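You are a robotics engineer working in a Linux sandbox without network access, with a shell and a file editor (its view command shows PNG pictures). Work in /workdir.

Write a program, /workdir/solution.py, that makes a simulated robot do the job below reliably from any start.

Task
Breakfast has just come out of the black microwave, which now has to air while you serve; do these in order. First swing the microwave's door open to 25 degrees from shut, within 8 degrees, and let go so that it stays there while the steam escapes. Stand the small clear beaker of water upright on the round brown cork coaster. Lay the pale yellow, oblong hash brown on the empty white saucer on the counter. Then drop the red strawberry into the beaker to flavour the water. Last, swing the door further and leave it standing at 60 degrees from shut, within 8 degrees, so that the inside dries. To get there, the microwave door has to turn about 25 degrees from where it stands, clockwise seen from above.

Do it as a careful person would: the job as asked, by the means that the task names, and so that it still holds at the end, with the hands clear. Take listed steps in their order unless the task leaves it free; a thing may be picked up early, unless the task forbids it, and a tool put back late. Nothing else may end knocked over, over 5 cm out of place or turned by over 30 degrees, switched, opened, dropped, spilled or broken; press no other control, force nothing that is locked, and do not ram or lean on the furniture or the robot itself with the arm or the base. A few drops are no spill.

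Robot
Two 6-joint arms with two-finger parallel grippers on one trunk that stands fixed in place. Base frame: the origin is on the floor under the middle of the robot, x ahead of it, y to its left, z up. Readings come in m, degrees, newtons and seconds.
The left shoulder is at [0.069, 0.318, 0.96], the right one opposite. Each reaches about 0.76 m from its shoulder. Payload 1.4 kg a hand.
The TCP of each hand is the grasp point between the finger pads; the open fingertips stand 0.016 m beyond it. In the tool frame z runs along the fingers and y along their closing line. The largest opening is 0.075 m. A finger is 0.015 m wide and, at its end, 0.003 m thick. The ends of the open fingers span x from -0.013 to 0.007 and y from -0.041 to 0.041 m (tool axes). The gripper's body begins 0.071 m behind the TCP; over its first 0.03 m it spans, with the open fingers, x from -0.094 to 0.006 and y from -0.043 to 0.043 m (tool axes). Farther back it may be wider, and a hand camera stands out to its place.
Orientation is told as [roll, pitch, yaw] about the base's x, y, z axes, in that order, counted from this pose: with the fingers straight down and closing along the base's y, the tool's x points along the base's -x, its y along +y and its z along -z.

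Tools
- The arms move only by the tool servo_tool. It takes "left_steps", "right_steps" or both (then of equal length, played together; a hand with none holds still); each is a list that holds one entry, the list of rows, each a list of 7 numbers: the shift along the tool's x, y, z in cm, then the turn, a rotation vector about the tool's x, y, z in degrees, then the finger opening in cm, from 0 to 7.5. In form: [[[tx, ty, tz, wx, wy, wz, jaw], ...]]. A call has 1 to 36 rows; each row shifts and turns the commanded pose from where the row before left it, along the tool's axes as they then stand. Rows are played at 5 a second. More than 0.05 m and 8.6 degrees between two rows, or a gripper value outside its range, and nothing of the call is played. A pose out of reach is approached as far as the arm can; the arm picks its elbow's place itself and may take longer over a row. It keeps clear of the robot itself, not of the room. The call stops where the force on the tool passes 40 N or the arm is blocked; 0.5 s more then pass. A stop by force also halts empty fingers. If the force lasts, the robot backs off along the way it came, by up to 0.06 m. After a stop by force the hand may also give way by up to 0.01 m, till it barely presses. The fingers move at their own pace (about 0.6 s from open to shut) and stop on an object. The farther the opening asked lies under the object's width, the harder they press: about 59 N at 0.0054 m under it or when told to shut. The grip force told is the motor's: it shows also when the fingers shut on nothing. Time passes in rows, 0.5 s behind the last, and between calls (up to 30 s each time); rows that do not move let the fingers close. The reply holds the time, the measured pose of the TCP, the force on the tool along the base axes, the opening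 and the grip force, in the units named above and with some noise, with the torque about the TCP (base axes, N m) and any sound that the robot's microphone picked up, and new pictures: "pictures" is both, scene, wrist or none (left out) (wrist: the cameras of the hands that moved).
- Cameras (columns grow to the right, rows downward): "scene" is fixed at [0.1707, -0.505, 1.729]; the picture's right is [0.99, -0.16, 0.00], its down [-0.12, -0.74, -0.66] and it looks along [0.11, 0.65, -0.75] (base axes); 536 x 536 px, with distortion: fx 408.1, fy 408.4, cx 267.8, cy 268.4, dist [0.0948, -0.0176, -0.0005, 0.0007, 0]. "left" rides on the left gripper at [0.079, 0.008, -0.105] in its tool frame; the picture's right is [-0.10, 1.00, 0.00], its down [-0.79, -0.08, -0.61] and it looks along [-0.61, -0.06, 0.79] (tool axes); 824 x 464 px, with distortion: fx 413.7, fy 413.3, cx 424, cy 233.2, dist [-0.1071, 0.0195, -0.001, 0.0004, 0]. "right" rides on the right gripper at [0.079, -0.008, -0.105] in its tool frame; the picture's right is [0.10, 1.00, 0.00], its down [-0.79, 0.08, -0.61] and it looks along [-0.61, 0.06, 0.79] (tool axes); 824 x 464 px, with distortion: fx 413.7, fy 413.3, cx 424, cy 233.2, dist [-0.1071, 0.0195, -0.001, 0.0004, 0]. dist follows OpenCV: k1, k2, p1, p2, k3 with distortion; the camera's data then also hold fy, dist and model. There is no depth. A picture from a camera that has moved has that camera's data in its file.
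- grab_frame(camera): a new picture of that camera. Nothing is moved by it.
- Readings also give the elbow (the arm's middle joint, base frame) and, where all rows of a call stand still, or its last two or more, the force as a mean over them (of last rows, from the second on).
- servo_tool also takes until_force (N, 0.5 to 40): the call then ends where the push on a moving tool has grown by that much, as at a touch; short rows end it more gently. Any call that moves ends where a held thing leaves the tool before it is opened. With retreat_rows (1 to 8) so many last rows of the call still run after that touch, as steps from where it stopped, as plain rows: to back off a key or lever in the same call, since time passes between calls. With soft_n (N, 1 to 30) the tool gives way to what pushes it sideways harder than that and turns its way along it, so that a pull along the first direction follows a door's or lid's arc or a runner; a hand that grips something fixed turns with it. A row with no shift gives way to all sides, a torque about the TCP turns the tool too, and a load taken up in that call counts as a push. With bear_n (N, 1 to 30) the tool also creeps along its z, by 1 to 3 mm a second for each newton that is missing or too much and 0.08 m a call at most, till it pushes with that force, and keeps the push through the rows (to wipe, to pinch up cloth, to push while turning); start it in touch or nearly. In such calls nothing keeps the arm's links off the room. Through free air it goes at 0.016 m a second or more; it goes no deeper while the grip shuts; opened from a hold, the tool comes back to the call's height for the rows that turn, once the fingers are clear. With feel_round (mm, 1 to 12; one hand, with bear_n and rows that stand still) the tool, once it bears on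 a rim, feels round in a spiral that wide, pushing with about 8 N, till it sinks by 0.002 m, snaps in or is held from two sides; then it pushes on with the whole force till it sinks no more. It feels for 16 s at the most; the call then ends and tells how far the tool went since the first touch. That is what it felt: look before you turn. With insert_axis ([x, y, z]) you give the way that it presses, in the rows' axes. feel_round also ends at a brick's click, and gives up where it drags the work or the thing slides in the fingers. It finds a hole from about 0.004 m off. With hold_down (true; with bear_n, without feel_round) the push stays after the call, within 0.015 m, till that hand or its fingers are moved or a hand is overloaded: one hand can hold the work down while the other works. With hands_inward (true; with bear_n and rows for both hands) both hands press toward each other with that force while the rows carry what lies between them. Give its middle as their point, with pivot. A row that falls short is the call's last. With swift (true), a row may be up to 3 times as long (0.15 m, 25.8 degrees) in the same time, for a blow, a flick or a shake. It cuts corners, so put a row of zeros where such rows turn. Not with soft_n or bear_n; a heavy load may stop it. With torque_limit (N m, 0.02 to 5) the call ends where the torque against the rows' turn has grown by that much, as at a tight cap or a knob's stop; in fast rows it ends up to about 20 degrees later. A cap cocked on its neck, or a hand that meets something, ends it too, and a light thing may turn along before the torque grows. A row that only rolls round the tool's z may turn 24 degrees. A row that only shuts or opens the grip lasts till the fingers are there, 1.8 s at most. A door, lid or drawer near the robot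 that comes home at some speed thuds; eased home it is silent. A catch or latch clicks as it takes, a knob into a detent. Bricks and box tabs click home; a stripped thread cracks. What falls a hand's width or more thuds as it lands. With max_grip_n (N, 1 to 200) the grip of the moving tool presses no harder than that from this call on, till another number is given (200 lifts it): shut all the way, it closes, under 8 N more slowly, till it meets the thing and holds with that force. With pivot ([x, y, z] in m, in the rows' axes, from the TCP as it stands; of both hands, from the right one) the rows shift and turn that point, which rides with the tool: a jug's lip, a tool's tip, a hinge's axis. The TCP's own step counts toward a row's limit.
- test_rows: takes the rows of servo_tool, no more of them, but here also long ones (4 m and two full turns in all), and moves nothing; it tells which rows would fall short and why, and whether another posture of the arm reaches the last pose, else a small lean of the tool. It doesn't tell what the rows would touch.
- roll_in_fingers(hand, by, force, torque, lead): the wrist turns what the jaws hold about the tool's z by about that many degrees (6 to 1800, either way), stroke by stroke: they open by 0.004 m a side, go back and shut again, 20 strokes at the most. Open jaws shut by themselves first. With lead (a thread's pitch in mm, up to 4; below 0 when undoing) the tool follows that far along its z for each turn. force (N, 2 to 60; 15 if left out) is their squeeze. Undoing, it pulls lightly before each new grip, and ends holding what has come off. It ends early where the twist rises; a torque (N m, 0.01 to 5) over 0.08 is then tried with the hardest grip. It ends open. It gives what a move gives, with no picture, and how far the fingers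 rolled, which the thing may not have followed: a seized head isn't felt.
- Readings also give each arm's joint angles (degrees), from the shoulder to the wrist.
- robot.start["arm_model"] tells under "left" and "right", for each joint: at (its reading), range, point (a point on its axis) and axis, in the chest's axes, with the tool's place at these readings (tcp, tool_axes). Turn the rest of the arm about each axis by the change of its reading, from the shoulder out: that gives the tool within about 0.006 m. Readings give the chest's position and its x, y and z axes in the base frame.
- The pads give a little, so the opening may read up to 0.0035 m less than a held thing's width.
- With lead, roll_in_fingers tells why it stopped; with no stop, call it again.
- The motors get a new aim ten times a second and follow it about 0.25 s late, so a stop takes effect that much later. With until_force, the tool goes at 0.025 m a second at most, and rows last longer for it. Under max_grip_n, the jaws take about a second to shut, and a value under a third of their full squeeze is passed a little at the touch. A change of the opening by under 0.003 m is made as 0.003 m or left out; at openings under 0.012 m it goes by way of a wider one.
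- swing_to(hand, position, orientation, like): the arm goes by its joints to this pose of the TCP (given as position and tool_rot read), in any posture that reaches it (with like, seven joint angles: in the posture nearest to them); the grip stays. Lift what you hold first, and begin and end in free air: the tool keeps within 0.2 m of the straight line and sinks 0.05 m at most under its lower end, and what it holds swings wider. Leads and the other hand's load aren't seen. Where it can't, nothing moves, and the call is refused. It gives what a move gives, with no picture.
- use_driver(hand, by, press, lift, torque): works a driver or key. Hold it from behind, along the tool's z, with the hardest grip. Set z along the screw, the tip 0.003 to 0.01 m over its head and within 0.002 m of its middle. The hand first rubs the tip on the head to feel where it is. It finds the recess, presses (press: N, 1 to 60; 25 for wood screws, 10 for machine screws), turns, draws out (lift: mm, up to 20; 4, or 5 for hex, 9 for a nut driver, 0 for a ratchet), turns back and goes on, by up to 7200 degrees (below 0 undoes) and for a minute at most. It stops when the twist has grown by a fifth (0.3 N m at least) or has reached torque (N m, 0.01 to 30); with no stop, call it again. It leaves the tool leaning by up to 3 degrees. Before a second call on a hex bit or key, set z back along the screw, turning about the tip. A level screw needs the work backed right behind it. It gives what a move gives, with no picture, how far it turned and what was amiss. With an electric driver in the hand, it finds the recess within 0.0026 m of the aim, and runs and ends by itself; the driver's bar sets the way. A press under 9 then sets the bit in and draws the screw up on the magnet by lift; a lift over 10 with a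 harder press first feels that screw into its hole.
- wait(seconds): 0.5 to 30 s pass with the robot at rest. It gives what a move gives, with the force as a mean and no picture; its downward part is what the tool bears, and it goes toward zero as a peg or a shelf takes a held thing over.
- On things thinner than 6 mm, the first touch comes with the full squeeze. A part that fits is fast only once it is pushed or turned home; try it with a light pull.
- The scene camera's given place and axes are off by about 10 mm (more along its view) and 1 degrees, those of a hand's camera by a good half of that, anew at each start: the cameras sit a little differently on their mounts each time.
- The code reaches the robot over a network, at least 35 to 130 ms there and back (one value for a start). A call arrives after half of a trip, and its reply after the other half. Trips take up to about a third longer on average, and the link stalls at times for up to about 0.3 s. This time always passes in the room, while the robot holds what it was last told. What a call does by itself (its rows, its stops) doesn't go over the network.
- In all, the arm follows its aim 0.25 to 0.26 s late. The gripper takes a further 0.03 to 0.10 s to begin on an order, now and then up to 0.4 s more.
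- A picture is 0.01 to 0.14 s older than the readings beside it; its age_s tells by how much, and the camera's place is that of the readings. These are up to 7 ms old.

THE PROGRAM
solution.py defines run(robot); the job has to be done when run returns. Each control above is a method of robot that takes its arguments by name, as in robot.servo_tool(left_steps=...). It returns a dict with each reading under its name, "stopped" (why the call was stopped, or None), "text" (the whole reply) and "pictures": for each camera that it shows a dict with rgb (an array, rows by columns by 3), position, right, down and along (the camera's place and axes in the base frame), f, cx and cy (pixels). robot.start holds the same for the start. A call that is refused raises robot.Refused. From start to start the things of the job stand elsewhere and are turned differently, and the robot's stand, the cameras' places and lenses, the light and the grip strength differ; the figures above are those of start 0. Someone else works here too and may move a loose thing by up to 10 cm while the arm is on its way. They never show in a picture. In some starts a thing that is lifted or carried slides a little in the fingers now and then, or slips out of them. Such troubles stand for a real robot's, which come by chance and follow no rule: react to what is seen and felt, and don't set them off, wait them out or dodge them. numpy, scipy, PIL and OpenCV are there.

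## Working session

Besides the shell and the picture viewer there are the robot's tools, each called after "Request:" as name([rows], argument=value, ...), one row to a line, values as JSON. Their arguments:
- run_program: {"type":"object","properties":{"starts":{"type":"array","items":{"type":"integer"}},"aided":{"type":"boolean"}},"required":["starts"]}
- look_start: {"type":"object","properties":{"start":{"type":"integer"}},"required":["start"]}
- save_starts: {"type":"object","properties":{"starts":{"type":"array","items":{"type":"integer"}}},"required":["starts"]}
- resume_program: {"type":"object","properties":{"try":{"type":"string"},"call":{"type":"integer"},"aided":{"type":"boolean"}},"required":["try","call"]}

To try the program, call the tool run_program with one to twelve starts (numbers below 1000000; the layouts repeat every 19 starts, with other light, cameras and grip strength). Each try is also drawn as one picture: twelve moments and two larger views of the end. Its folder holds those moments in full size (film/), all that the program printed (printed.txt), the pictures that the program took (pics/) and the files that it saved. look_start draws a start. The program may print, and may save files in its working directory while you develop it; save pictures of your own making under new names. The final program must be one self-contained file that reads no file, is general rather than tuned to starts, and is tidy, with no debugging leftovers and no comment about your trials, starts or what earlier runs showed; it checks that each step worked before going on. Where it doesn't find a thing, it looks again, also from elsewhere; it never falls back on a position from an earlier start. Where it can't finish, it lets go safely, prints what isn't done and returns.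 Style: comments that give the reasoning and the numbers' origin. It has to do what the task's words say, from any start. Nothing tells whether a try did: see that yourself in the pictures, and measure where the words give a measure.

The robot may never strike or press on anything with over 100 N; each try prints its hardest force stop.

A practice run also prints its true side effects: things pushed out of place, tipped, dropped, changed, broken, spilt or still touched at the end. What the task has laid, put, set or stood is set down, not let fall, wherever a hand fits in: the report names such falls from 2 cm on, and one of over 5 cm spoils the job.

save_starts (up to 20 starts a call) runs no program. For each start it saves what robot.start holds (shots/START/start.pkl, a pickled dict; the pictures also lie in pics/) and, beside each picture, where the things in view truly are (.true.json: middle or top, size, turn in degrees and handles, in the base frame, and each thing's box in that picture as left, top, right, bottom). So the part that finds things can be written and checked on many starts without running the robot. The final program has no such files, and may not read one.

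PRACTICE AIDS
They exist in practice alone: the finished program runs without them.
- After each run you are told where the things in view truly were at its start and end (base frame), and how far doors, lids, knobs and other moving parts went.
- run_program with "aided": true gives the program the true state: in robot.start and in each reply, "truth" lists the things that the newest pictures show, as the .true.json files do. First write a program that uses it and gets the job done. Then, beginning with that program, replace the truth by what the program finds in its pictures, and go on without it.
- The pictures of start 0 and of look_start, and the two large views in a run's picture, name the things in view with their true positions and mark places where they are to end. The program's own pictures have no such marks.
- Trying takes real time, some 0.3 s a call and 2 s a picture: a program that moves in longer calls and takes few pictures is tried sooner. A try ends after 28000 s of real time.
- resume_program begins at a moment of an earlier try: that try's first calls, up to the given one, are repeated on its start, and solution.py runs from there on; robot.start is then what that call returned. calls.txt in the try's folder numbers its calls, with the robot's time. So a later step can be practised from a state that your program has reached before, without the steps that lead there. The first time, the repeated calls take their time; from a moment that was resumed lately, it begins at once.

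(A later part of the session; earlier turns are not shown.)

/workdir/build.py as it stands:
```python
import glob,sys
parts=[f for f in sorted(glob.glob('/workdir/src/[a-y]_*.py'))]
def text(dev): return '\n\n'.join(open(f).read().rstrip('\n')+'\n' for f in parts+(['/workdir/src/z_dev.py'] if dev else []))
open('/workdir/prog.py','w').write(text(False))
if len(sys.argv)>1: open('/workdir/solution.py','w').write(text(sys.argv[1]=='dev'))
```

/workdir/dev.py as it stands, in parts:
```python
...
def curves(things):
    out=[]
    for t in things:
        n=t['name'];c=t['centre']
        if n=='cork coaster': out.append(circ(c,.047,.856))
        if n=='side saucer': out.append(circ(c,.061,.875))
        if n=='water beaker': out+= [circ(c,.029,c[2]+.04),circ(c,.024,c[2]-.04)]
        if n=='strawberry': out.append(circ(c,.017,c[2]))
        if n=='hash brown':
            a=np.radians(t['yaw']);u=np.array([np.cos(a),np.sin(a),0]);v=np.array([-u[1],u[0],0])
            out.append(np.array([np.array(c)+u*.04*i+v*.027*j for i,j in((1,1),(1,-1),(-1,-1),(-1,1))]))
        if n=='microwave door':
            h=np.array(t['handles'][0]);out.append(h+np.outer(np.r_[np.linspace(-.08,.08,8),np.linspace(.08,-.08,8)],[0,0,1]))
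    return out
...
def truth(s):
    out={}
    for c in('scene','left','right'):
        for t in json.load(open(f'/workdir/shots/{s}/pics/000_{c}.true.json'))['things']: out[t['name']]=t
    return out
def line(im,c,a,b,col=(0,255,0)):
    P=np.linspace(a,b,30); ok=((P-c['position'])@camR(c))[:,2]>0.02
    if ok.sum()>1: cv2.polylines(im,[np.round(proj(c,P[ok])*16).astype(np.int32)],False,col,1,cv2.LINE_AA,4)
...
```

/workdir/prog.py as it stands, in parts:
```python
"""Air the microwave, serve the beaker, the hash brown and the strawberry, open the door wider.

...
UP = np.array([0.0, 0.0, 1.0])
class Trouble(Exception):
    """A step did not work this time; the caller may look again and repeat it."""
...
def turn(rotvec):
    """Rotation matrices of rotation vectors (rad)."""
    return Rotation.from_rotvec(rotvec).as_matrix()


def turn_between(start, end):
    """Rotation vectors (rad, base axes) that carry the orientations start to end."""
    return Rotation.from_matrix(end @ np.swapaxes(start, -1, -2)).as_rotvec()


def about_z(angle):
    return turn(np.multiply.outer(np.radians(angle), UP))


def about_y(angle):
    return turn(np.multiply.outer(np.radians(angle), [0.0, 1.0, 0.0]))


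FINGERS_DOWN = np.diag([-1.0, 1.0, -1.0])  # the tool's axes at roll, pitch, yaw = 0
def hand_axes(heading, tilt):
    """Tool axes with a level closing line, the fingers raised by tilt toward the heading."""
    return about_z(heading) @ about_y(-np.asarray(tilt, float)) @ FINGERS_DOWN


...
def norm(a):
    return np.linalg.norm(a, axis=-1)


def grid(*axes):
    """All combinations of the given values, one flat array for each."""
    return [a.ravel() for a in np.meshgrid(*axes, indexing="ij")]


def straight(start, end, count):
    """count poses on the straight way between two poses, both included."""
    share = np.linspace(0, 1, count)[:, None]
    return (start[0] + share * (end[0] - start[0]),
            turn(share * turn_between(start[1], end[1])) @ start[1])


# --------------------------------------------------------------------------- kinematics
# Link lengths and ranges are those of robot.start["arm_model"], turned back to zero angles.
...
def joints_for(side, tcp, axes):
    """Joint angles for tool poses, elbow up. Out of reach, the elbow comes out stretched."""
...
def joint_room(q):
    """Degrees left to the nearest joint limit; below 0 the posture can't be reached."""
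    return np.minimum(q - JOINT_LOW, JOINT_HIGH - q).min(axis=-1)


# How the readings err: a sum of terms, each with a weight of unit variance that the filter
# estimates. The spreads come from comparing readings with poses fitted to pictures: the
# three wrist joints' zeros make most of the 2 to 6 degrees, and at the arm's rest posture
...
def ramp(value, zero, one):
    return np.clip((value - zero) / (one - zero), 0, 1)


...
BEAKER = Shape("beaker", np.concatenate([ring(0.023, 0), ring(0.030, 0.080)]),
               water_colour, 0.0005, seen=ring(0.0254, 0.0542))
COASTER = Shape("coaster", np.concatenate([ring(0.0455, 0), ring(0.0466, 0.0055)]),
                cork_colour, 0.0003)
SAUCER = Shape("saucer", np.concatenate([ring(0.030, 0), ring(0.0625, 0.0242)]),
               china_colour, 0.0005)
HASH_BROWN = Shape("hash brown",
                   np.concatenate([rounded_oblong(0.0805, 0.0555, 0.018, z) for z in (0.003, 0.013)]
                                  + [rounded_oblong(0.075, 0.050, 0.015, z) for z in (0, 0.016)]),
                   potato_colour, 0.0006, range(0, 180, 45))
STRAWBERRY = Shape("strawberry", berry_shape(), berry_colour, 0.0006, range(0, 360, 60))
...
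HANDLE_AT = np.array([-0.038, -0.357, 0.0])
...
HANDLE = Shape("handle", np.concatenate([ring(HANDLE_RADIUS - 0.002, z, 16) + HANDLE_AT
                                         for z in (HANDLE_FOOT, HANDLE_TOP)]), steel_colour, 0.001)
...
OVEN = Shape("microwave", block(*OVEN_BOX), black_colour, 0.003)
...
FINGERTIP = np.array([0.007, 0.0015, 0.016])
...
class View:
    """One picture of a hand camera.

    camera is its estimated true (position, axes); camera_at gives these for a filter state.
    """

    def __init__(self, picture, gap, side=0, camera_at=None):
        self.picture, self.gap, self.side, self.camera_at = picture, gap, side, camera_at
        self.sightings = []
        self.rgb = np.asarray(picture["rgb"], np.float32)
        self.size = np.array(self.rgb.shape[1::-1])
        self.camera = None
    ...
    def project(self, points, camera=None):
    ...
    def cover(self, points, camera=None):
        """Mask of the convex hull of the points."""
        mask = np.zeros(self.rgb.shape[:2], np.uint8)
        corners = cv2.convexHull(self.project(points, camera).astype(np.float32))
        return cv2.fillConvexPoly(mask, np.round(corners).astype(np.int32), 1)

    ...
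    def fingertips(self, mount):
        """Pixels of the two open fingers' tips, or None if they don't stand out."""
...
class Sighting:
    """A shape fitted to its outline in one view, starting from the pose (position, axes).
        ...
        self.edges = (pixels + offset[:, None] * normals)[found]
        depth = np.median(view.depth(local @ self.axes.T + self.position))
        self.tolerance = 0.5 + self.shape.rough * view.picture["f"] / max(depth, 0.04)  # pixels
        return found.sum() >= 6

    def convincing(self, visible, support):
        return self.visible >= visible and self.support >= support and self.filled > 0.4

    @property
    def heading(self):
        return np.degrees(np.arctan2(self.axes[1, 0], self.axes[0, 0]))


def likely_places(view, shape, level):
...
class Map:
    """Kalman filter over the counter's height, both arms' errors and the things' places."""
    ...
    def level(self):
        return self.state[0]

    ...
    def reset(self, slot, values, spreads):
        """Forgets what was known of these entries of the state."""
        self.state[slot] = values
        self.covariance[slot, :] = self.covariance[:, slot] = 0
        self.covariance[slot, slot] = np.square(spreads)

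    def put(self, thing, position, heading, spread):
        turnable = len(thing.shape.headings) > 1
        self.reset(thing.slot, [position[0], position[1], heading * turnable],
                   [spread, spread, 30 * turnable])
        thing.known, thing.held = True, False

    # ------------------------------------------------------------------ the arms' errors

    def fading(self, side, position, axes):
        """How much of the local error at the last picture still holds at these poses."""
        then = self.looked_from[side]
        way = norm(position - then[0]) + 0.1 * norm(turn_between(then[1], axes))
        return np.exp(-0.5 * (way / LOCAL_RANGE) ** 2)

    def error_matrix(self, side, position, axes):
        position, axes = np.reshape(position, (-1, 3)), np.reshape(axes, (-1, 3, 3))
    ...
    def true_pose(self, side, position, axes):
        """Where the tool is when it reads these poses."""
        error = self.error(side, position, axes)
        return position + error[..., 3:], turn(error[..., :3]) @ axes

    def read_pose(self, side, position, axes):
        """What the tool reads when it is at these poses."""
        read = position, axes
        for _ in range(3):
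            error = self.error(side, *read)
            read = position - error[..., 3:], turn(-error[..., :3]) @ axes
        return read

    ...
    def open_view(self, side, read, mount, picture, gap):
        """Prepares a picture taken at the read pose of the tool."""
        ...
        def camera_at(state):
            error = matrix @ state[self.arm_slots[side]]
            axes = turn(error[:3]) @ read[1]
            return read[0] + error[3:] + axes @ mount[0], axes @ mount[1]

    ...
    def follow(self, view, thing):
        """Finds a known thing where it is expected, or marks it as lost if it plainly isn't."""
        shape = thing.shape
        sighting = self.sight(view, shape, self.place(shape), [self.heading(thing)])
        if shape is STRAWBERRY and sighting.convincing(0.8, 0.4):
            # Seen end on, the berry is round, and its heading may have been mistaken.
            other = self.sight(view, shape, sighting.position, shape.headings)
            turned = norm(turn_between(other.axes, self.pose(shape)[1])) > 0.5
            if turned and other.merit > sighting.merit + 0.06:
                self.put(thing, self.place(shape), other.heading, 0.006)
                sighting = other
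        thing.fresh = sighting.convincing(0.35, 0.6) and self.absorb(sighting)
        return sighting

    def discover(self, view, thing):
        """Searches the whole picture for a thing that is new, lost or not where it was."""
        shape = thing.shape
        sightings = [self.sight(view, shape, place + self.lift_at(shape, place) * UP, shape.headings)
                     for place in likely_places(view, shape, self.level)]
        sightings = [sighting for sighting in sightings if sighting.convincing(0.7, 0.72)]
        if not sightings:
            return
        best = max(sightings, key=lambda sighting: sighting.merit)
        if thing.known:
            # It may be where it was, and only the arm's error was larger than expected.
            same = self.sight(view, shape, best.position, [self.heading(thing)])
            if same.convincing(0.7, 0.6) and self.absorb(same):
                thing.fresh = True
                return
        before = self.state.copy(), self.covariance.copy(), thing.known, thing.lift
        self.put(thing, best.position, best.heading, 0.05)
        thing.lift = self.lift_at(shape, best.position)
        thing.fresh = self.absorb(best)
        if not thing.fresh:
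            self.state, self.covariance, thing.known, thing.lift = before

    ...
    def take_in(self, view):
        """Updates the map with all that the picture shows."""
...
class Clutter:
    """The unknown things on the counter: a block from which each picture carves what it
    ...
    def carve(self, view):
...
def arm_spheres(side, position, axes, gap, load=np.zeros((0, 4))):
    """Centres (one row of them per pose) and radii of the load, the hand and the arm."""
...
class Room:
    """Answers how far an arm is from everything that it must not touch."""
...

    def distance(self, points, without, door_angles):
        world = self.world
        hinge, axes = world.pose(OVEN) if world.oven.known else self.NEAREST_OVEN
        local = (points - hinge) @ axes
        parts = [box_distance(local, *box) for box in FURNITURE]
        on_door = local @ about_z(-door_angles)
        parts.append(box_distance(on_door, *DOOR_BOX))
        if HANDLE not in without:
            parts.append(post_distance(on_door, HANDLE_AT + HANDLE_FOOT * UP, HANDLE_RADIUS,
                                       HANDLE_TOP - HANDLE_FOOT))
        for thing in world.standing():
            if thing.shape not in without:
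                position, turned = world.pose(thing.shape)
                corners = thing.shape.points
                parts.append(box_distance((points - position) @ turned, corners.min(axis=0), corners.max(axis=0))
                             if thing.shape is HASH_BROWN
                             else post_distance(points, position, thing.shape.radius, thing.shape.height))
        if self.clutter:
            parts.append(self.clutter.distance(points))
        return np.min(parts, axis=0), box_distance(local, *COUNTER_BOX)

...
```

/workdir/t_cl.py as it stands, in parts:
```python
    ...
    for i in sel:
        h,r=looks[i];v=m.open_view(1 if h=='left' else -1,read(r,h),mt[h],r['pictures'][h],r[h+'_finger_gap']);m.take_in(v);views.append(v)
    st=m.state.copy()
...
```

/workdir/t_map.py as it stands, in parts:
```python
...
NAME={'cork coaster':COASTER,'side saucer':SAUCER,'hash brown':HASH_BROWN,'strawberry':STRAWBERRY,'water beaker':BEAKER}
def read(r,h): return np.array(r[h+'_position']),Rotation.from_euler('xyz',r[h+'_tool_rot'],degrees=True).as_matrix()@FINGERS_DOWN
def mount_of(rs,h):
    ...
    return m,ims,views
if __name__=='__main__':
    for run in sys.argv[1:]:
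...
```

View /workdir/v/a.png

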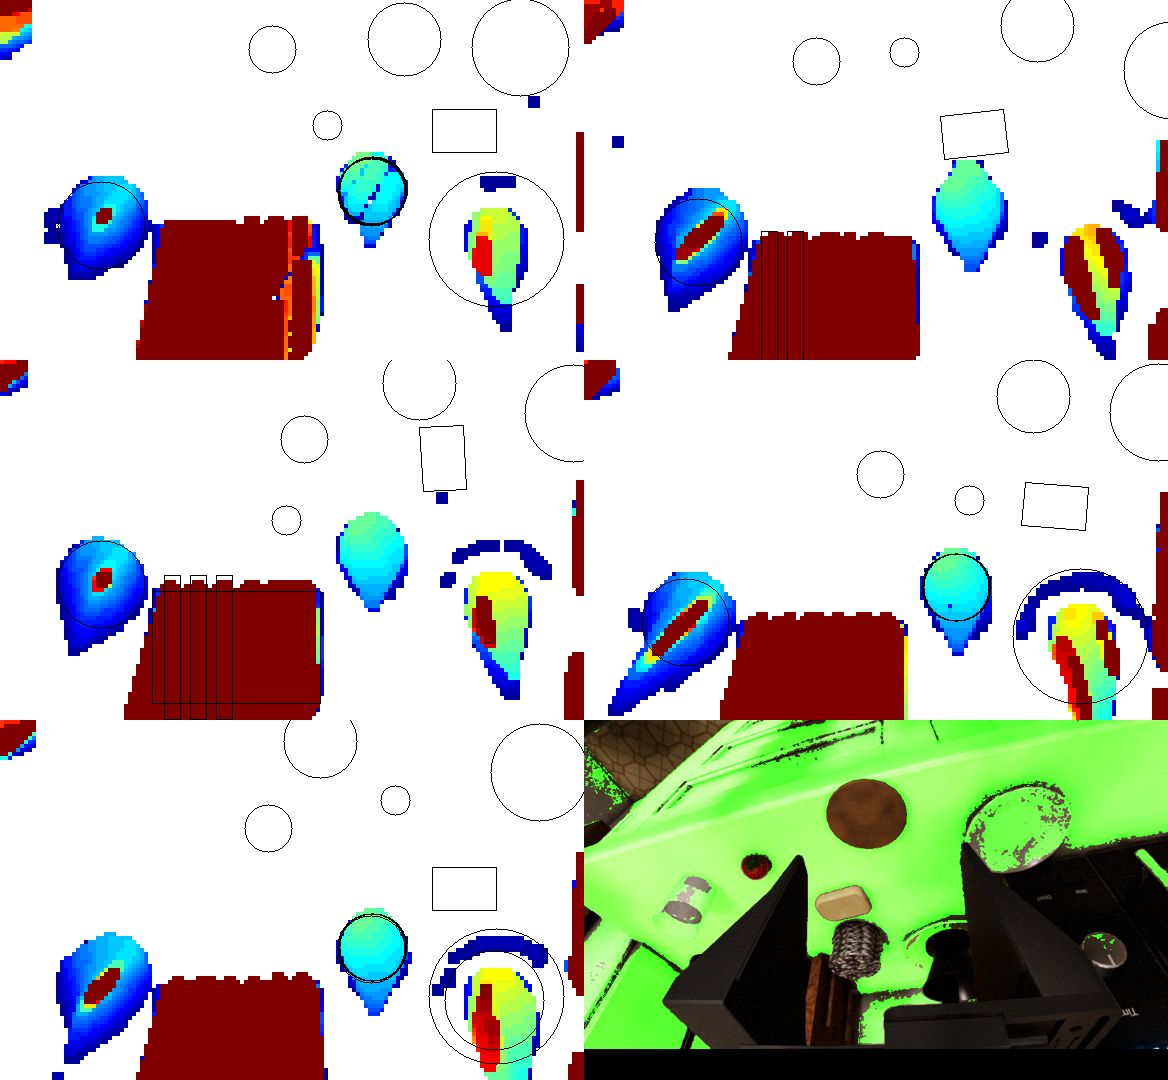

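```bash
cd /workdir && python - <<'EOF'
p='/workdir/src/a_geom.py';s=open(p).read()
a=s.index('def straight(');b=s.index('# --------------------------------------------------------------------------- kinematics')
s=s[:a]+'''def straight(start, end, shares):
    """The poses at these shares of the straight way between two poses."""
    shares = np.asarray(shares)[:, None]
    return (start[0] + shares * (end[0] - start[0]),
            turn(shares * turn_between(start[1], end[1])) @ start[1])


def joined(poses):
    """One array of positions and one of axes from a list of such pairs."""
    return np.concatenate([pose[0] for pose in poses]), np.concatenate([pose[1] for pose in poses])


def backed_off(pose, distance):
    """The tool pose drawn back along its fingers."""
    return pose[0] - distance * pose[1][..., 2], pose[1]


def raised(pose, height):
    return pose[0] + height * UP, pose[1]


def heading_of(axes):
    return np.degrees(np.arctan2(axes[..., 1, 0], axes[..., 0, 0]))


'''+s[b:]
open(p,'w').write(s)
p='/workdir/src/b_vision.py';s=open(p).read()
s=s.replace('''
    @property
    def heading(self):
        return np.degrees(np.arctan2(self.axes[1, 0], self.axes[0, 0]))
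''','')
open(p,'w').write(s)
p='/workdir/src/c_map.py';s=open(p).read()
s=s.replace('other.heading,','heading_of(other.axes),').replace('best.heading,','heading_of(best.axes),')
open(p,'w').write(s)
EOF
cat > src/e_hand.py <<'EOF'
# ------------------------------------------------------------------------------- motion

WIDE_OPEN = 0.075
# Step lengths for one row (0.2 s); a row turns 1 degree for each 4 mm of these.
TRAVEL, CARRY, CREEP = 0.028, 0.014, 0.008
TURN_LENGTH = 0.004
# Room kept on the way, where the arm trails its command and cuts corners.
TRAVEL_CLEARANCE = 0.022
# The joints' friction shows as up to about 15 N, so only more than that is a touch.
TOUCH_FORCE = 22.0


def way_length(start, end):
    return np.maximum(norm(end[0] - start[0]),
                      TURN_LENGTH * np.degrees(norm(turn_between(start[1], end[1]))))


class Hand:
    """One arm. Its methods take true poses and turn them into readings with the map."""

    def __init__(self, robot, name, room):
        self.robot, self.name, self.room, self.world = robot, name, room, room.world
        self.side = 1 if name == "left" else -1
        self.other = None
        self.note(robot.start)
        self.command = self.read  # where the rows so far have put the servo's aim
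        self.lag = np.zeros(6)  # turn and shift by which the aim has to lead the reading
        self.jaw = self.gap
        self.mount = None  # the camera's position and axes in the tool
        self.load = None  # the held shape, and its position and axes in the tool
        self.random = np.random.default_rng(0)

    def note(self, reply):
        angles = reply[self.name + "_tool_rot"]
        self.read = (np.array(reply[self.name + "_position"], float),
                     Rotation.from_euler("xyz", angles, degrees=True).as_matrix() @ FINGERS_DOWN)
        self.gap = float(np.clip(reply[self.name + "_finger_gap"], 0, WIDE_OPEN))

    @property
    def pose(self):
        return self.world.true_pose(self.side, *self.read)

    def load_spheres(self):
        return load_spheres(*self.load) if self.load else np.zeros((0, 4))

    def spheres(self):
        position, axes = self.pose
        return arm_spheres(self.side, position[None], axes[None], self.gap, self.load_spheres())

    def joints(self, position, axes):
        return joints_for(self.side, *self.world.read_pose(self.side, position, axes))

    # ------------------------------------------------------------------------- the servo

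    def send(self, rows, **options):
        """Plays rows of shifts (cm) and turns with the present opening."""
        rows = [[*map(float, row), 100 * float(self.jaw)] for row in rows]
        reply = self.robot.servo_tool(**{self.name + "_steps": [rows]}, **options)
        self.note(reply)
        self.other.note(reply)
        if reply["stopped"]:  # the aim is unknown now, but near the tool
            self.command, self.lag = self.read, np.zeros(6)
        return reply

    def play(self, positions, axes, **options):
        """Goes through these read poses, one a row; raises Trouble if the robot stops."""
        positions, axes = positions + self.lag[3:], turn(self.lag[:3]) @ axes
        for first in range(0, len(positions), 36):
            rows = []
            for position, turned in zip(positions[first:first + 36], axes[first:first + 36]):
                back = self.command[1].T
                rows.append([*(100 * back @ (position - self.command[0])),
                             *np.degrees(back @ turn_between(self.command[1], turned))])
                self.command = position, turned
            stopped = self.send(rows, **options)["stopped"]
            if stopped:
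                raise Trouble(f"the {self.name} arm was stopped: {stopped}")

    def shortfall(self, goal):
        position, axes = self.world.read_pose(self.side, *goal)
        return np.concatenate([turn_between(self.read[1], axes), position - self.read[0]])

    def move(self, *waypoints, step=CREEP, **options):
        """Goes straight from each waypoint to the next, easing in and out over two rows."""
        start = self.world.true_pose(self.side, self.command[0] - self.lag[3:],
                                     turn(-self.lag[:3]) @ self.command[1])
        legs = []
        for goal in waypoints:
            count = int(np.ceil(way_length(start, goal) / step)) + 2
            speeds = np.minimum(np.minimum(np.arange(1, count + 1), np.arange(count, 0, -1)), 3)
            legs.append(straight(start, goal, np.cumsum(speeds) / speeds.sum()))
            start = goal
        self.play(*self.world.read_pose(self.side, *joined(legs)), **options)

    def settle(self, goal, within=0.001):
        """Leads the soft joints on till the reading is at the goal; for free air only."""
        for _ in range(4):
            missing = self.shortfall(goal)
            if norm(missing[3:]) < within and norm(missing[:3]) < 12 * within:
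                return
            self.lead(0.8 * missing)
            self.play(*self.world.read_pose(self.side, goal[0][None], goal[1][None]))

    def lead(self, more):
        """Adds to the lag; friction and sag stay within 2.5 degrees and 0.015 m."""
        limit = np.repeat([0.045, 0.015], 3)
        self.lag = np.clip(self.lag + np.clip(more, -limit, limit), -limit, limit)

    def set_jaw(self, opening, **options):
        """Opens or shuts the fingers, and waits till they are at rest."""
        self.jaw = opening
        for _ in range(4):
            before = self.gap
            self.send(np.zeros((2, 6)), **options)
            if abs(self.gap - before) < 0.0006 or abs(self.gap - opening) < 0.0015:
                return

    def photograph(self):
        """The read pose, the picture and the opening; the still row lets the hand come to rest."""
        picture = self.send(np.zeros((1, 6)), pictures="wrist")["pictures"][self.name]
        return self.read, picture, self.gap

    def find_mount(self, shots):
        """Corrects the camera's given place on the hand by where it sees the fingertips."""
        (position, axes), picture, gap = shots[0]
        given = (axes.T @ (picture["position"] - position),
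                 axes.T @ np.stack([picture[key] for key in ("right", "down", "along")], axis=-1))
        self.mount = given
        found = [View(picture, gap).fingertips(given) for _, picture, gap in shots]
        found = [pixels for pixels in found if pixels is not None]
        if not found:
            return False
        tips = (FINGERTIP + [0, gap / 2, 0]) * [[1, -1, 1], [1, 1, 1]]
        view = View(picture, gap)

        def mount(change):  # in units of the mount's stated error, 5 mm and 0.6 degrees
            return given[0] + 0.005 * change[3:], turn(0.01 * change[:3]) @ given[1]

        def misfit(change):
            off = view.project(tips, mount(change)) - np.median(found, axis=0)
            return np.concatenate([off.ravel() / 0.5, change])

        self.mount = mount(least_squares(misfit, np.zeros(6)).x)
        return True

    # ---------------------------------------------------------------------------- paths

    def strain(self, position, axes, **surroundings):
        """A cost for each pose, infinite if it is out of reach or in something."""
        room = joint_room(self.joints(position, axes))
        cost = np.full(len(position), np.inf)
        reached = room > 0
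        if np.ndim(surroundings.get("door_angles")):
            surroundings["door_angles"] = surroundings["door_angles"][reached]
        if reached.any():
            clearance = self.room.clearance(self, position[reached], axes[reached], **surroundings)
            cost[reached] = (2 * ramp(room[reached], 14, 0) ** 2
                             + 10 * ((0.03 - np.minimum(clearance, 0.03)) / 0.03) ** 3
                             + np.where(clearance < -0.003, np.inf, 0))
        return cost

    def passable(self, waypoints, **surroundings):
        legs = [straight(start, end, np.linspace(0, 1, 2 + int(way_length(start, end) / 0.008)))
                for start, end in zip(waypoints, waypoints[1:])]
        position, axes = joined(legs)
        joints = self.joints(position, axes)
        room = joint_room(joints)
        if room.min() < min(room[0], 0) - 0.5 or abs(np.diff(joints, axis=0)).max() > 12:
            return False
        clearance = self.room.clearance(self, position, axes, **surroundings)
        # Close to an end, the way need not be much freer than that end itself.
        gone = np.append(0, np.cumsum(way_length((position[:-1], axes[:-1]), (position[1:], axes[1:]))))
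        needed = np.minimum(clearance[0] + 0.1 * gone, clearance[-1] + 0.1 * (gone[-1] - gone))
        return bool(np.all(clearance >= np.minimum(needed - 0.003, TRAVEL_CLEARANCE)))

    def route(self, goal, **surroundings):
        """The waypoints of a free way to the goal, the simplest first; None if there is none."""
        start = self.pose
        options = [[]]
        for rise in (0, 0.015, 0.03, 0.05, 0.08, 0.12):
            top = max(start[0][2], goal[0][2]) + rise
            up, over = raised(start, top - start[0][2]), raised(goal, top - goal[0][2])
            options += [[up], [over], [up, over]]
        if not self.load:
            options += [[backed_off(start, back), backed_off(goal, on)]
                        for back in (0, 0.05, 0.1) for on in (0, 0.05, 0.1)]
        # Random detours; a load is only turned about the vertical, to keep it level.
        detours = []
        for trial in range(250):
            count = 1 + trial % 2
            position, axes = straight(start, goal, np.sort(self.random.uniform(0, 1, count)))
            position = position + self.random.normal(0, 0.03 + trial / 3000, (count, 3))
            position[:, 2] = np.maximum(position[:, 2], min(start[0][2], goal[0][2]))
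            axes = about_z(self.random.normal(0, 25, count)) @ axes
            if not self.load:
                axes = axes @ about_y(self.random.normal(0, 15, count))
            detours.append(list(zip(position, axes)))

        def length(vias):
            points = [start, *vias, goal]
            return sum(way_length(*leg) for leg in zip(points, points[1:]))

        for vias in options + sorted(detours, key=length):
            if self.passable([start, *vias, goal], **surroundings):
                return [via for via in vias if min(way_length(via, start), way_length(via, goal)) > 0.001] + [goal]
        return None

    def travel(self, goals, **surroundings):
        """Goes to the first of the goals to which there is a way, and returns its index."""
        for index, goal in enumerate(goals):
            waypoints = self.route(goal, **surroundings)
            if waypoints:
                self.move(*waypoints, step=CARRY if self.load else TRAVEL)
                self.lead(0.5 * self.shortfall(goal))
                return index
        raise Trouble(f"there is no free way for the {self.name} arm")
EOF
cat > src/f_job.py <<'EOF'
# ---------------------------------------------------------------------------------- job

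class Grip:
    """How a thing is taken and where it goes.

    pinch is the point of the tool that comes to lie over the thing's origin, at height or
    as much higher as keeps the fingertips off the counter. width is the opening on the
    thing. turns are the hand's headings from the thing's, and tilts begin with the best.
    """

    def __init__(self, pinch, height, width, opening, force, turns, tilts, onto, rest, above):
        self.pinch, self.height = np.array(pinch), height
        self.width, self.opening, self.force = width, opening, force
        self.turns, self.tilts = turns, tilts
        self.onto = onto  # the shape that it is put on or in
        self.rest = rest  # the height of its foot over the counter when it is let go
        self.above = above  # how much higher it arrives


TIP_CLEARANCE = 0.0035  # of the fingertips over the counter: twice the error left after looking
GRIPS = {
    # Held well above its centre of mass, the beaker hangs upright by itself.
    BEAKER: Grip((0, 0, 0), 0.056, 0.059, WIDE_OPEN, 15, range(0, 360, 12), (30, 20, 10, 40, 48),
                 COASTER, COASTER.height, 0.016),
    # Soft food keeps a dent from 7 N on. Both are taken across, where they are widest.
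    HASH_BROWN: Grip((0, 0, 0.010), 0.008, 0.054, 0.068, 4.5, (0, 180), (10, 0, 20, 30, 40, 48, -10),
                     SAUCER, 0.007, 0.032),
    STRAWBERRY: Grip((-0.002, 0, 0.006), 0.0155, 0.032, 0.055, 4.0,
                     (0, 15, -15, 30, -30, 180, 165, 195, 150, 210), (10, 0, 20, 30, 40, 48),
                     BEAKER, COASTER.height + BEAKER.height + 0.001, 0.014),
}
HOVER = 0.075  # from this far back, the camera shows the thing just above the fingertips

# Poses (x, y, z, heading, tilt) in front of the counter and 0.2 m above it. From the first
# ones the cameras see the whole worktop and the microwave; at the others an arm waits.
SURVEY = {"left": ((0.25, 0.36, 1.05, 15, 30), (0.24, 0.33, 1.05, 0, 15),
                   (0.27, 0.20, 1.06, -10, 12), (0.27, 0.05, 1.06, -30, 15)),
          "right": ((0.27, -0.15, 1.06, 20, 12), (0.27, 0.0, 1.06, 30, 20), (0.27, 0.0, 1.06, 0, 15))}
PARKING = {"left": ((0.21, 0.33, 1.06, 5, 12), (0.21, 0.26, 1.08, -10, 12)),
           "right": ((0.21, -0.31, 1.06, 0, 12), (0.21, -0.24, 1.08, 10, 12))}
ATTEMPTS = 5


def listed(poses):
    return [(np.array(pose[:3]), hand_axes(*pose[3:])) for pose in poses]


def cheapest(cost, count):
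    """Indices of the count lowest finite costs."""
    order = np.argsort(cost)[:count]
    return order[np.isfinite(cost[order])]


class Job:
    def __init__(self, robot):
        self.world = Map()
        self.room = Room(self.world)
        self.left, self.right = self.hands = [Hand(robot, name, self.room) for name in ("left", "right")]
        self.left.other, self.right.other = self.right, self.left

    # -------------------------------------------------------------------------- looking

    def look(self, hand, shot=None):
        """Takes a picture and updates the map and the pose of what the hand holds."""
        read, picture, gap = shot or hand.photograph()
        view = self.world.open_view(hand.side, read, hand.mount, picture, gap)
        if hand.load:
            self.check_load(hand, view)
        self.world.take_in(view)
        if self.room.clutter and not hand.load and len(view.sightings) > 1:
            self.room.clutter.carve(view)
        return view

    def survey(self):
        """Finds the cameras' mounts, the things, the microwave and the clutter."""
        for hand in self.hands:
            hand.set_jaw(WIDE_OPEN)
            hand.move(raised(hand.pose, max(0.98 - hand.pose[0][2], 0)), step=TRAVEL)
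        self.park(self.right)
        views = []
        for hand in self.hands:
            shots = []
            for pose in listed(SURVEY[hand.name]):
                hand.travel([pose])
                shots.append(hand.photograph())
            hand.find_mount(shots)
            views += [self.look(hand, shot) for shot in shots]
            self.park(hand)
        # The early pictures carve the clutter with what is known of the arms' errors by now.
        self.room.clutter = Clutter(self.world)
        state = self.world.state.copy()
        for slots in self.world.arm_slots.values():
            state[slots[-6:]] = 0
        for view in views:
            view.camera = view.camera_at(state)
            self.room.clutter.carve(view)

    def park(self, hand):
        spots = listed(PARKING[hand.name])
        if min(way_length(hand.pose, spot) for spot in spots) > 0.03:
            hand.travel(spots)

    def viewpoints(self, hand, point, tilts):
        """Reachable poses, the best first, that point the fingers at the point from afar."""
        heading, tilt, distance = grid(range(-100, 101, 20), tilts, (0.10, 0.14, 0.19))
        axes = hand_axes(heading, tilt)
        position = point - distance[:, None] * axes[..., 2]
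        cost = hand.strain(position, axes) + 3 * way_length(hand.pose, (position, axes))
        return [(position[index], axes[index]) for index in cheapest(cost, 60)]

    def inspect(self, hand, point, found, tilts=(5, 20, 35), views=3):
        """Looks at the point from different sides till found(view) holds."""
        self.park(hand.other)
        poses = self.viewpoints(hand, point, tilts)
        for _ in range(views):
            if not poses:
                break
            taken = poses[hand.travel(poses[:6])]
            if found(self.look(hand)):
                return True
            poses = [pose for pose in poses if norm(turn_between(pose[1], taken[1])) > 0.55]
        return False

    def find(self, thing):
        """Makes sure that the map holds the thing, searching the worktop if it doesn't."""
        if thing.known:
            return
        last = self.world.place(thing.shape)
        if last[:2].any():
            hand = self.left if last[1] > 0 else self.right
            if self.inspect(hand, last, lambda view: thing.known):
                return
        for hand in self.hands:
            self.park(hand.other)
            for shift in (0, 0.05):
                for position, axes in listed(SURVEY[hand.name]):
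                    try:
                        hand.travel([(position + [shift, 0, 0], axes)])
                    except Trouble:
                        continue
                    self.look(hand)
                    if thing.known:
                        return
        raise Trouble(f"the {thing.name} is nowhere to be seen")

    # ------------------------------------------------------------------------- the door

    def handle_poses(self, angle, aside, tilt, height):
        """Tool poses on the handle; aside is 0 when facing the door, 90 from its free edge."""
        hinge, _ = self.world.pose(OVEN)
        heading = self.world.heading(self.world.oven) - angle
        position = hinge + about_z(heading) @ HANDLE_AT + np.multiply.outer(height, UP)
        return position, hand_axes(heading + aside, tilt)

    def door_plans(self, hand, target):
        """Ways to hold the handle from the door's angle to the target, the best first."""
        aside, slide, tilt, height = grid(range(-20, 111, 10), range(-30, 31, 15),
                                          (55, 65, 75, 85), (0.14, 0.17, 0.195))
        # The round bar lets the hand slide about it, but the less the better.
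        cost = (slide / 30) ** 2 + ((tilt - 80) / 40) ** 2
        start = self.world.door_angle
        if start < 5:  # the catch is pulled open best from straight in front
            cost += (aside / 50) ** 2
        for share, back in ((0, 0), (1, 0), (0.5, 0), (0, 0.06), (1, 0.05)):
            live = np.isfinite(cost)
            angle = start + share * (target - start)
            poses = self.handle_poses(np.full(live.sum(), angle), (aside + share * slide)[live],
                                      tilt[live], height[live])
            cost[live] += 0.4 * hand.strain(*backed_off(poses, back), gap=HANDLE_OPENING,
                                            without=[HANDLE], door_angles=angle)
        return [(aside[i], slide[i], tilt[i], height[i]) for i in cheapest(cost, 8)]

    def see_door(self, hand):
        oven = self.world.oven
        self.find(oven)
        if not oven.fresh:
            position, axes = self.world.pose(HANDLE)
            if not self.inspect(hand, position + axes @ HANDLE_AT + 0.14 * UP,
                                lambda view: oven.fresh, tilts=(45, 60, 75)):
                self.world.doubt_door(self.world.door_angle, 15)
                raise Trouble("the door's handle is not where it should be")

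    def pull_door(self, hand, target):
        world = self.world
        plans = self.door_plans(hand, target)
        if not plans:  # no one hold lasts all the way; the next attempt goes on from half way
            target = (world.door_angle + target) / 2
            plans = self.door_plans(hand, target)
        self.park(hand.other)
        hand.set_jaw(WIDE_OPEN)
        aside, slide, tilt, height = plans[hand.travel(
            [backed_off(self.handle_poses(world.door_angle, plan[0], *plan[2:]), 0.06) for plan in plans])]
        self.look(hand)
        if not world.oven.fresh:
            raise Trouble("the door's handle is not in front of the hand")
        hand.set_jaw(HANDLE_OPENING)
        start = world.door_angle
        on_handle = self.handle_poses(start, aside, tilt, height)
        hand.move(backed_off(on_handle, 0.025))
        hand.settle(backed_off(on_handle, 0.025), within=0.002)
        try:
            hand.move(on_handle, until_force=TOUCH_FORCE)
            hand.set_jaw(0, max_grip_n=HANDLE_FORCE)
            if not 0.008 < hand.gap < 0.02:
                raise Trouble("the fingers missed the door's handle")
            shares = np.linspace(0, 1, int(abs(target - start) / 1.2) + 3)
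            shares = 0.5 - 0.5 * np.cos(np.pi * shares)
            arc = self.handle_poses(start + shares * (target - start), aside + shares * slide,
                                    np.full(len(shares), tilt), np.full(len(shares), height))
            hand.play(*world.read_pose(hand.side, *arc))
        finally:
            # The door stands where the hand is now, unless the bar slipped out on the way.
            hinge, axes = world.pose(OVEN)
            reach = (hand.pose[0] - hinge) @ axes
            angle = np.degrees(np.arctan2(-reach[0], -reach[1]) - np.arctan2(-HANDLE_AT[0], -HANDLE_AT[1]))
            world.doubt_door(max(angle, 0), 2 if hand.gap > 0.008 else 15)
            hand.set_jaw(HANDLE_OPENING)
            hand.move(backed_off(hand.pose, 0.05))
            hand.set_jaw(WIDE_OPEN)
        self.look(hand)

    def swing_door(self, target):
        """One attempt; True once the door is seen to stand within 4 of the 8 degrees allowed."""
        hand = self.left
        self.find(self.world.oven)
        if abs(self.world.door_angle - target) > 4:
            self.pull_door(hand, target)
        self.see_door(hand)
        return abs(self.world.door_angle - target) <= 4

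    # ------------------------------------------------------------------ the loose things

    def grasp_poses(self, shape, heading, tilt):
        grip = GRIPS[shape]
        axes = hand_axes(heading, tilt)
        lowest = np.minimum(*[(axes @ (np.array([x, 0, 0.016]) - grip.pinch))[..., 2] for x in (0.007, -0.005)])
        height = np.maximum(grip.height, TIP_CLEARANCE - lowest)
        return self.world.place(shape) + np.multiply.outer(height, UP) - axes @ grip.pinch, axes

    def release_poses(self, load, turns, pitches):
        """Tool poses that have the load level and centred at its goal, turned and pitched."""
        shape, position, axes = load
        grip = GRIPS[shape]
        middle = (shape.points.min(axis=0) + shape.points.max(axis=0)) / 2
        goal = self.world.place(grip.onto) * [1, 1, 0] + (self.world.level + grip.rest + middle[2]) * UP
        tool = about_z(turns) @ axes.T @ about_y(pitches)
        return goal - tool @ (position + axes @ middle), tool

    def release_plans(self, hand, load, now):
        """Turns, pitches and their costs for letting the load go; now: the tool's axes."""
        shape = load[0]
        grip = GRIPS[shape]
        swing, pitches = grid(range(-140, 141, 10), (0, -15, 15, -30, 30) if shape is STRAWBERRY else (0,))
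        turns = heading_of(now @ load[2]) + swing
        poses = self.release_poses(load, turns, pitches)
        cost = 0.5 * (swing / 60) ** 2 + 0.3 * (pitches / 15) ** 2
        around = dict(gap=grip.width + 0.016, without=[shape, grip.onto])
        cost += hand.strain(*poses, load=load_spheres(*load), **around)
        for pose in (raised(poses, grip.above), backed_off(poses, 0.06)):
            cost += 0.3 * hand.strain(*pose, load=np.zeros((0, 4)), **around)
        return turns, pitches, cost

    def grasp_plans(self, shape, hands):
        """(hand, heading from the thing's, tilt) with a good release too, the best first."""
        grip, plans = GRIPS[shape], []
        place, turned = self.world.pose(shape)
        turns, tilts = grid(grip.turns, grip.tilts)
        poses = self.grasp_poses(shape, heading_of(turned) + turns, tilts)
        around = dict(gap=grip.opening, without=[shape, *self.under(shape)])
        for hand in hands:
            # Crossing the middle or gripping the berry askew are the lesser evils.
            cost = ((tilts - grip.tilts[0]) / 30) ** 2 + 4 * ramp(-hand.side * place[1], 0, 0.4)
            if shape is STRAWBERRY:
                cost += 5 * np.sin(np.radians(turns)) ** 2
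            cost += hand.strain(*poses, **around)
            for pose in (raised(poses, 0.02), backed_off(poses, HOVER / 2), backed_off(poses, HOVER)):
                cost += 0.3 * hand.strain(*pose, **around)
            for index in cheapest(cost, 16):
                position, axes = poses[0][index], poses[1][index]
                load = shape, (place - position) @ axes, axes.T @ turned
                total = cost[index] + self.release_plans(hand, load, axes)[2].min()
                if np.isfinite(total):
                    plans.append((total, hand, turns[index], tilts[index]))
        return [plan[1:] for plan in sorted(plans, key=lambda plan: plan[0])]

    def under(self, shape):
        """The dishes that the thing lies on."""
        return [COASTER, SAUCER] if self.world.things[shape].lift else []

    def pick_up(self, shape):
        """Takes the thing and returns the hand; looks twice on the way, for it may be moved."""
        world, grip, thing = self.world, GRIPS[shape], self.world.things[shape]
        self.find(thing)
        self.find(world.things[grip.onto])
        for hand in self.hands:  # the plans count on the idle arm being out of the way
            if hand.pose[0][1] * hand.side < 0.2:
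                self.park(hand)
        plans = self.grasp_plans(shape, self.hands)
        if not plans:
            self.inspect(self.left if world.place(shape)[1] > 0 else self.right, world.place(shape),
                         lambda view: False)
            raise Trouble(f"no hand can take the {shape.name}")
        hand = plans[0][0]
        plans = [plan[1:] for plan in plans if plan[0] is hand][:6]
        self.park(hand.other)

        def grasp(plan):
            return self.grasp_poses(shape, world.heading(thing) + plan[0], plan[1])

        plan = plans[hand.travel([backed_off(grasp(plan), HOVER) for plan in plans])]
        hand.set_jaw(grip.opening)
        try:
            for back, allowed in ((0.03, 0.012), (0, 0.005), (0, 0.004)):
                expected = grasp(plan)
                self.look(hand)
                if thing.fresh and way_length(expected, grasp(plan)) > (0.05 if back else 0.03) \
                        or norm(expected[0] - grasp(plan)[0]) > allowed:
                    raise Trouble(f"the {shape.name} has been moved")
                if not thing.fresh:
                    raise Trouble(f"the {shape.name} is not in front of the hand")
                goal = backed_off(grasp(plan), back)
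                if way_length(hand.pose, goal) > 0.008:
                    hand.move(goal, **({} if back else dict(until_force=TOUCH_FORCE)))
                hand.settle(goal, within=0.001 if back else 0.0015)
            place, turned = world.pose(shape)
            position, axes = hand.pose
            hand.set_jaw(0, max_grip_n=grip.force)
            if abs(hand.gap - grip.width) > 0.009:
                raise Trouble(f"the fingers did not close on the {shape.name}")
        except Trouble:
            hand.set_jaw(grip.opening)
            hand.move(backed_off(hand.pose, max(HOVER - (grasp(plan)[0] - hand.pose[0]) @ hand.pose[1][:, 2], 0)))
            raise
        # The fingers have centred it between them.
        hand.load = shape, (place - position) @ axes * [1, 0, 1], axes.T @ turned
        thing.held = True
        return hand

    def check_load(self, hand, view):
        """Measures how the load lies in the fingers, and hides it from the map."""
        shape, position, axes = hand.load
        tcp, tool = hand.pose
        # It can slide along the pads and swing about the closing line. Water stays level.
        spread = np.array([0.006, 0.001, 0.006, 0.01, 0.01 if shape is BEAKER else 0.15, 0.03])
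        sighting = Sighting(view, shape, tcp + tool @ position,
                            np.eye(3) if shape is BEAKER else tool @ axes, spread, frame=tool, reach=18)
        if sighting.convincing(0.25, 0.6):
            hand.load = (shape, (sighting.position - tcp) @ tool,
                         axes if shape is BEAKER else tool.T @ sighting.axes)
            view.held = sighting
        outline = view.cover(shape.points @ (tool @ hand.load[2]).T + tcp + tool @ hand.load[1])
        view.free = view.free * (1 - cv2.dilate(outline, np.ones((7, 7))))

    def still_held(self, hand):
        if hand.gap < GRIPS[hand.load[0]].width - 0.012:
            raise Trouble(f"the {hand.load[0].name} slipped out of the fingers")

    def let_go(self, hand, lift):
        """Opens, draws back and enters the load in the map at lift above the counter."""
        shape, position, axes = hand.load
        thing, grip = self.world.things[shape], GRIPS[shape]
        tcp, tool = hand.pose
        hand.load = None
        self.world.put(thing, tcp + tool @ position, heading_of(tool @ axes), 0.008)
        thing.lift = lift
        hand.set_jaw(min(grip.width + 0.016, WIDE_OPEN))
        hand.move(backed_off((tcp, tool), HOVER))
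        hand.set_jaw(WIDE_OPEN)

    def set_down(self, hand):
        """Carries the load to its goal and lets it go there."""
        world, shape = self.world, hand.load[0]
        grip, goal = GRIPS[shape], self.world.things[GRIPS[shape].onto]
        hand.move(raised(hand.pose, 0.02))
        self.look(hand)
        for _ in range(4):
            self.still_held(hand)
            if not goal.known:
                raise Trouble(f"the {goal.name} is no longer where it was")
            turns, pitches, cost = self.release_plans(hand, hand.load, hand.pose[1])
            plans = [(turns[index], pitches[index]) for index in cheapest(cost, 6)]
            plan = plans[hand.travel([raised(self.release_poses(hand.load, *plan), grip.above)
                                      for plan in plans])]
            expected = self.release_poses(hand.load, *plan)
            self.look(hand)
            self.still_held(hand)
            if goal.fresh and norm(self.release_poses(hand.load, *plan)[0] - expected[0]) < 0.006:
                break
        else:
            raise Trouble(f"the {goal.name} is not under the hand")
        release = self.release_poses(hand.load, *plan)
        hand.move(raised(release, 0.008))
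        hand.settle(raised(release, 0.008))
        # 1.5 mm too low, which the soft joints take up, so that it rests before it is let go.
        hand.move(raised(release, 0 if shape is STRAWBERRY else -0.0015), step=0.004)
        self.let_go(hand, grip.rest)

    def at_goal(self, shape):
        world = self.world
        off = norm((world.place(shape) - world.place(GRIPS[shape].onto))[:2])
        return world.things[shape].known and off < 0.018

    def serve(self, shape):
        """One attempt; True once the thing is seen at its goal."""
        thing = self.world.things[shape]
        hand = self.pick_up(shape)
        self.set_down(hand)
        self.look(hand)
        if shape is STRAWBERRY:
            return True
        if not thing.fresh:
            self.inspect(hand, self.world.place(shape), lambda view: thing.fresh)
        return thing.fresh and self.at_goal(shape)

    def attempt(self, step):
        for _ in range(ATTEMPTS):
            try:
                if step():
                    return True
            except Trouble as trouble:
                print("Trying again:", trouble)
                if any(hand.load for hand in self.hands):
                    return False
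        return False


HANDLE_OPENING, HANDLE_FORCE = 0.042, 40


def run(robot):
    job = Job(robot)
    job.survey()
    steps = [("door at 25 degrees", lambda: job.swing_door(25)),
             ("beaker on the coaster", lambda: job.serve(BEAKER)),
             ("hash brown on the saucer", lambda: job.serve(HASH_BROWN)),
             ("strawberry in the beaker", lambda: job.serve(STRAWBERRY)),
             ("door at 60 degrees", lambda: job.swing_door(60))]
    for index, (name, step) in enumerate(steps):
        if not job.attempt(step):
            print("Not done:", ", ".join(name for name, _ in steps[index:]))
            return
EOF
python - <<'EOF'
p='/workdir/src/c_map.py';s=open(p).read()
s=s.replace('''    # ------------------------------------------------------------------ the arms' errors
''','''    def doubt_door(self, angle, spread):
        self.reset(self.oven.slot[3:], [angle], [spread])
        self.oven.fresh = False

    # ------------------------------------------------------------------ the arms' errors
''')
open(p,'w').write(s)
EOF
cat > fake.py <<'EOF'
"""Kinematic stand-in for planning tests: perfect arm, map filled from the true layout."""
import sys,time
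from dev import *
import prog as S
from prog import *
NAME={'cork coaster':COASTER,'side saucer':SAUCER,'hash brown':HASH_BROWN,'strawberry':STRAWBERRY,'water beaker':BEAKER}
class Fake:
    def __init__(s,st):
        s.start=st;s.p={h:(np.array(st[h+'_position']),Rotation.from_euler('xyz',st[h+'_tool_rot'],degrees=True).as_matrix()@FINGERS_DOWN) for h in('left','right')};s.gap={'left':.075,'right':.075};s.rows=0;s.calls=0;s.trace=[]
    def servo_tool(s,left_steps=None,right_steps=None,**kw):
        h='left' if left_steps else 'right';p,R=s.p[h];rows=(left_steps or right_steps)[0];assert len(rows)<=36
        for r in rows:
            assert norm(np.array(r[:3]))<=5 and norm(np.array(r[3:6]))<=8.6,r
            p=p+R@np.array(r[:3])/100;R=R@turn(np.radians(r[3:6]));s.trace.append((h,p,R))
        s.p[h]=p,R;s.gap[h]=r[6]/100 or {15:.059,4.5:.054,4.0:.032}.get(kw.get('max_grip_n'),.014 if 'max_grip_n' in kw else s.gap[h]);s.rows+=len(rows);s.calls+=1
        o={'stopped':None}
        for h in s.p: o.update({h+'_position':s.p[h][0],h+'_tool_rot':Rotation.from_matrix(s.p[h][1]@FINGERS_DOWN).as_euler('xyz',degrees=True),h+'_finger_gap':s.gap[h]})
        return o
def setup(n,move=None):
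    T=truth(n);rb=Fake(start(n));job=Job(rb);w=job.world
    def look(hand,shot=None):
        for t in [*w.things.values(),w.oven]: t.fresh=True
    job.look=look
    for h in job.hands:
        h.move(raised(h.pose,max(.98-h.pose[0][2],0)),step=TRAVEL)
    job.park(job.right)
    for h in job.hands:
        for pose in listed(SURVEY[h.name]): h.travel([pose])
        job.park(h)
    pv=T['microwave door']['pivot'];w.reset(w.oven.slot,[*pv[:2],0,0],[0]*4);w.oven.known=True
    for k,sh in NAME.items():
        c=np.array(T[k]['centre'])+(about_z(T[k]['yaw'])@[.0046,0,0] if sh is STRAWBERRY else 0)
        w.put(w.things[sh],c,T[k]['yaw'],.001)
    cl=job.room.clutter=Clutter(w);X,Y=np.meshgrid(*[cl.CORNER[i]+(np.arange(cl.SIZE[i])+.5)*cl.STEP for i in(0,1)],indexing='ij');H=np.zeros(X.shape)
    dy=pv[1]-.818;hx=T['hash brown']['centre'][0]
    fx=T['funnel']['centre'][0] if 'funnel' in T else pv[0]+.15
    sx=T['stone coaster']['centre'][0] if 'stone coaster' in T else {10:.588}.get(n,fx-.044)
    dx=T['saucer']['centre'][0] if 'saucer' in T else fx+.017
    for cx,cy,r,h in((sx,.066+dy,.048,.08),(dx,.22+dy,.085,.026),(dx,.22+dy,.055,.18),(fx,-.273+dy,.055,.06),(fx,-.273+dy,.012,.24)): H=np.maximum(H,h*(np.hypot(X-cx,Y-cy)<r))
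    H=np.maximum(H,.26*((X>fx-.012)&(Y>-.21+dy)&(Y<0+dy)))
    cl.heights=np.ceil(H/cl.STEP).astype(int)
    return job,rb
if __name__=='__main__':
  for n in map(int,sys.argv[1:]):
    t0=time.time();job,rb=setup(n);out=[]
    def desc(h):
        p,R=h.pose;z=R[:,2];y=R[:,1];return '%s h%.0f t%.0f j%.0f'%(h.name[0],np.degrees(np.arctan2(-y[0],y[1])),np.degrees(np.arccos(-z[2])),joint_room(h.joints(p[None],R[None]))[0])
    for h in job.hands:
        def sj(o,h=h,f=h.set_jaw,**kw):
            if o==0 or (h.jaw==0): 
                p,R=h.pose;wo=[HANDLE]+[t.shape for t in job.world.things.values() if norm((job.world.place(t.shape)-p)[:2])<.03]
                out.append(('[' if o==0 else '')+desc(h)+' c%.0f'%(1000*job.room.clearance(h,p[None],R[None],without=wo,gap=max(o,h.gap))[0])+('>' if o==0 else ']'))
            f(o,**kw)
        h.set_jaw=sj
    ok=[job.attempt(s) for s in(lambda:job.swing_door(25),lambda:job.serve(BEAKER),lambda:job.serve(HASH_BROWN),lambda:job.serve(STRAWBERRY),lambda:job.swing_door(60))]
    print(n,''.join('+' if o else '-' for o in ok),'%.0fs %dc %dr'%(time.time()-t0,rb.calls,rb.rows),''.join(out),flush=True)
EOF
python build.py && python fake.py 0 1 2 3
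```

```text
Traceback (most recent call last):
  File "/workdir/fake.py", line 45, in <module>
    t0=time.time();job,rb=setup(n);out=[]
                          ~~~~~^^^
  File "/workdir/fake.py", line 26, in setup
    job.park(job.right)
    ~~~~~~~~^^^^^^^^^^^
  File "/workdir/prog.py", line 1347, in park
    hand.travel(spots)
    ~~~~~~~~~~~^^^^^^^
  File "/workdir/prog.py", line 1244, in travel
    raise Trouble(f"there is no free way for the {self.name} arm")
prog.Trouble: there is no free way for the right arm
```

```bash
cd /workdir && wc -l src/*.py && python - <<'EOF'
from fake import *
rb=Fake(start(0));job=Job(rb)
for h in job.hands:
    for pose in listed(PARKING[h.name]+SURVEY[h.name])+[raised(h.pose,.1)]:
        print(h.name,pose[0],h.joints(pose[0][None],pose[1][None]).round(0),job.room.clearance(h,pose[0][None],pose[1][None]))
EOF
```

```text
  188 src/a_geom.py
  378 src/b_vision.py
  290 src/c_map.py
  168 src/d_room.py
  216 src/e_hand.py
  441 src/f_job.py
 1681 total
left [0.21 0.33 1.06] [[-11. -23. 103.  88.  89.  -6.]] [0.0265]
left [0.21 0.26 1.08] [[ 15. -21.  97.  92.  91.   5.]] [0.0249]
left [0.25 0.36 1.05] [[-18. -31. 113.  68.  88.  -3.]] [0.0412]
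left [0.24 0.33 1.05] [[ -9. -21. 104.  82.  88.  -9.]] [0.0364]
left [0.27 0.2  1.06] [[25. -7. 92. 84. 93. 15.]] [0.0571]
left [0.27 0.05 1.06] [[50. 11. 73. 82. 95. 19.]] [0.0886]
left [0.1889 0.6228 0.9858] [[-62.  21.  79.  80.  90. -62.]] [0.1202]
right [ 0.21 -0.31  1.06] [[ -4. -24. 104.  88.  89.  -4.]] [0.0247]
right [ 0.21 -0.24  1.08] [[ 21. -20.  96.  92.  92.  11.]] [0.0305]
right [ 0.27 -0.15  1.06] [[35. -2. 87. 83. 93. 15.]] [0.0639]
right [0.27 0.   1.06] [[56. 16. 67. 79. 99. 25.]] [0.1061]
right [0.27 0.   1.06] [[ 55.  23.  56.  92. 102.  54.]] [0.0926]
right [ 0.3049 -0.2984  0.9835] [[  0.   4. 100.  76.  90.  -0.]] [0.0111]
```

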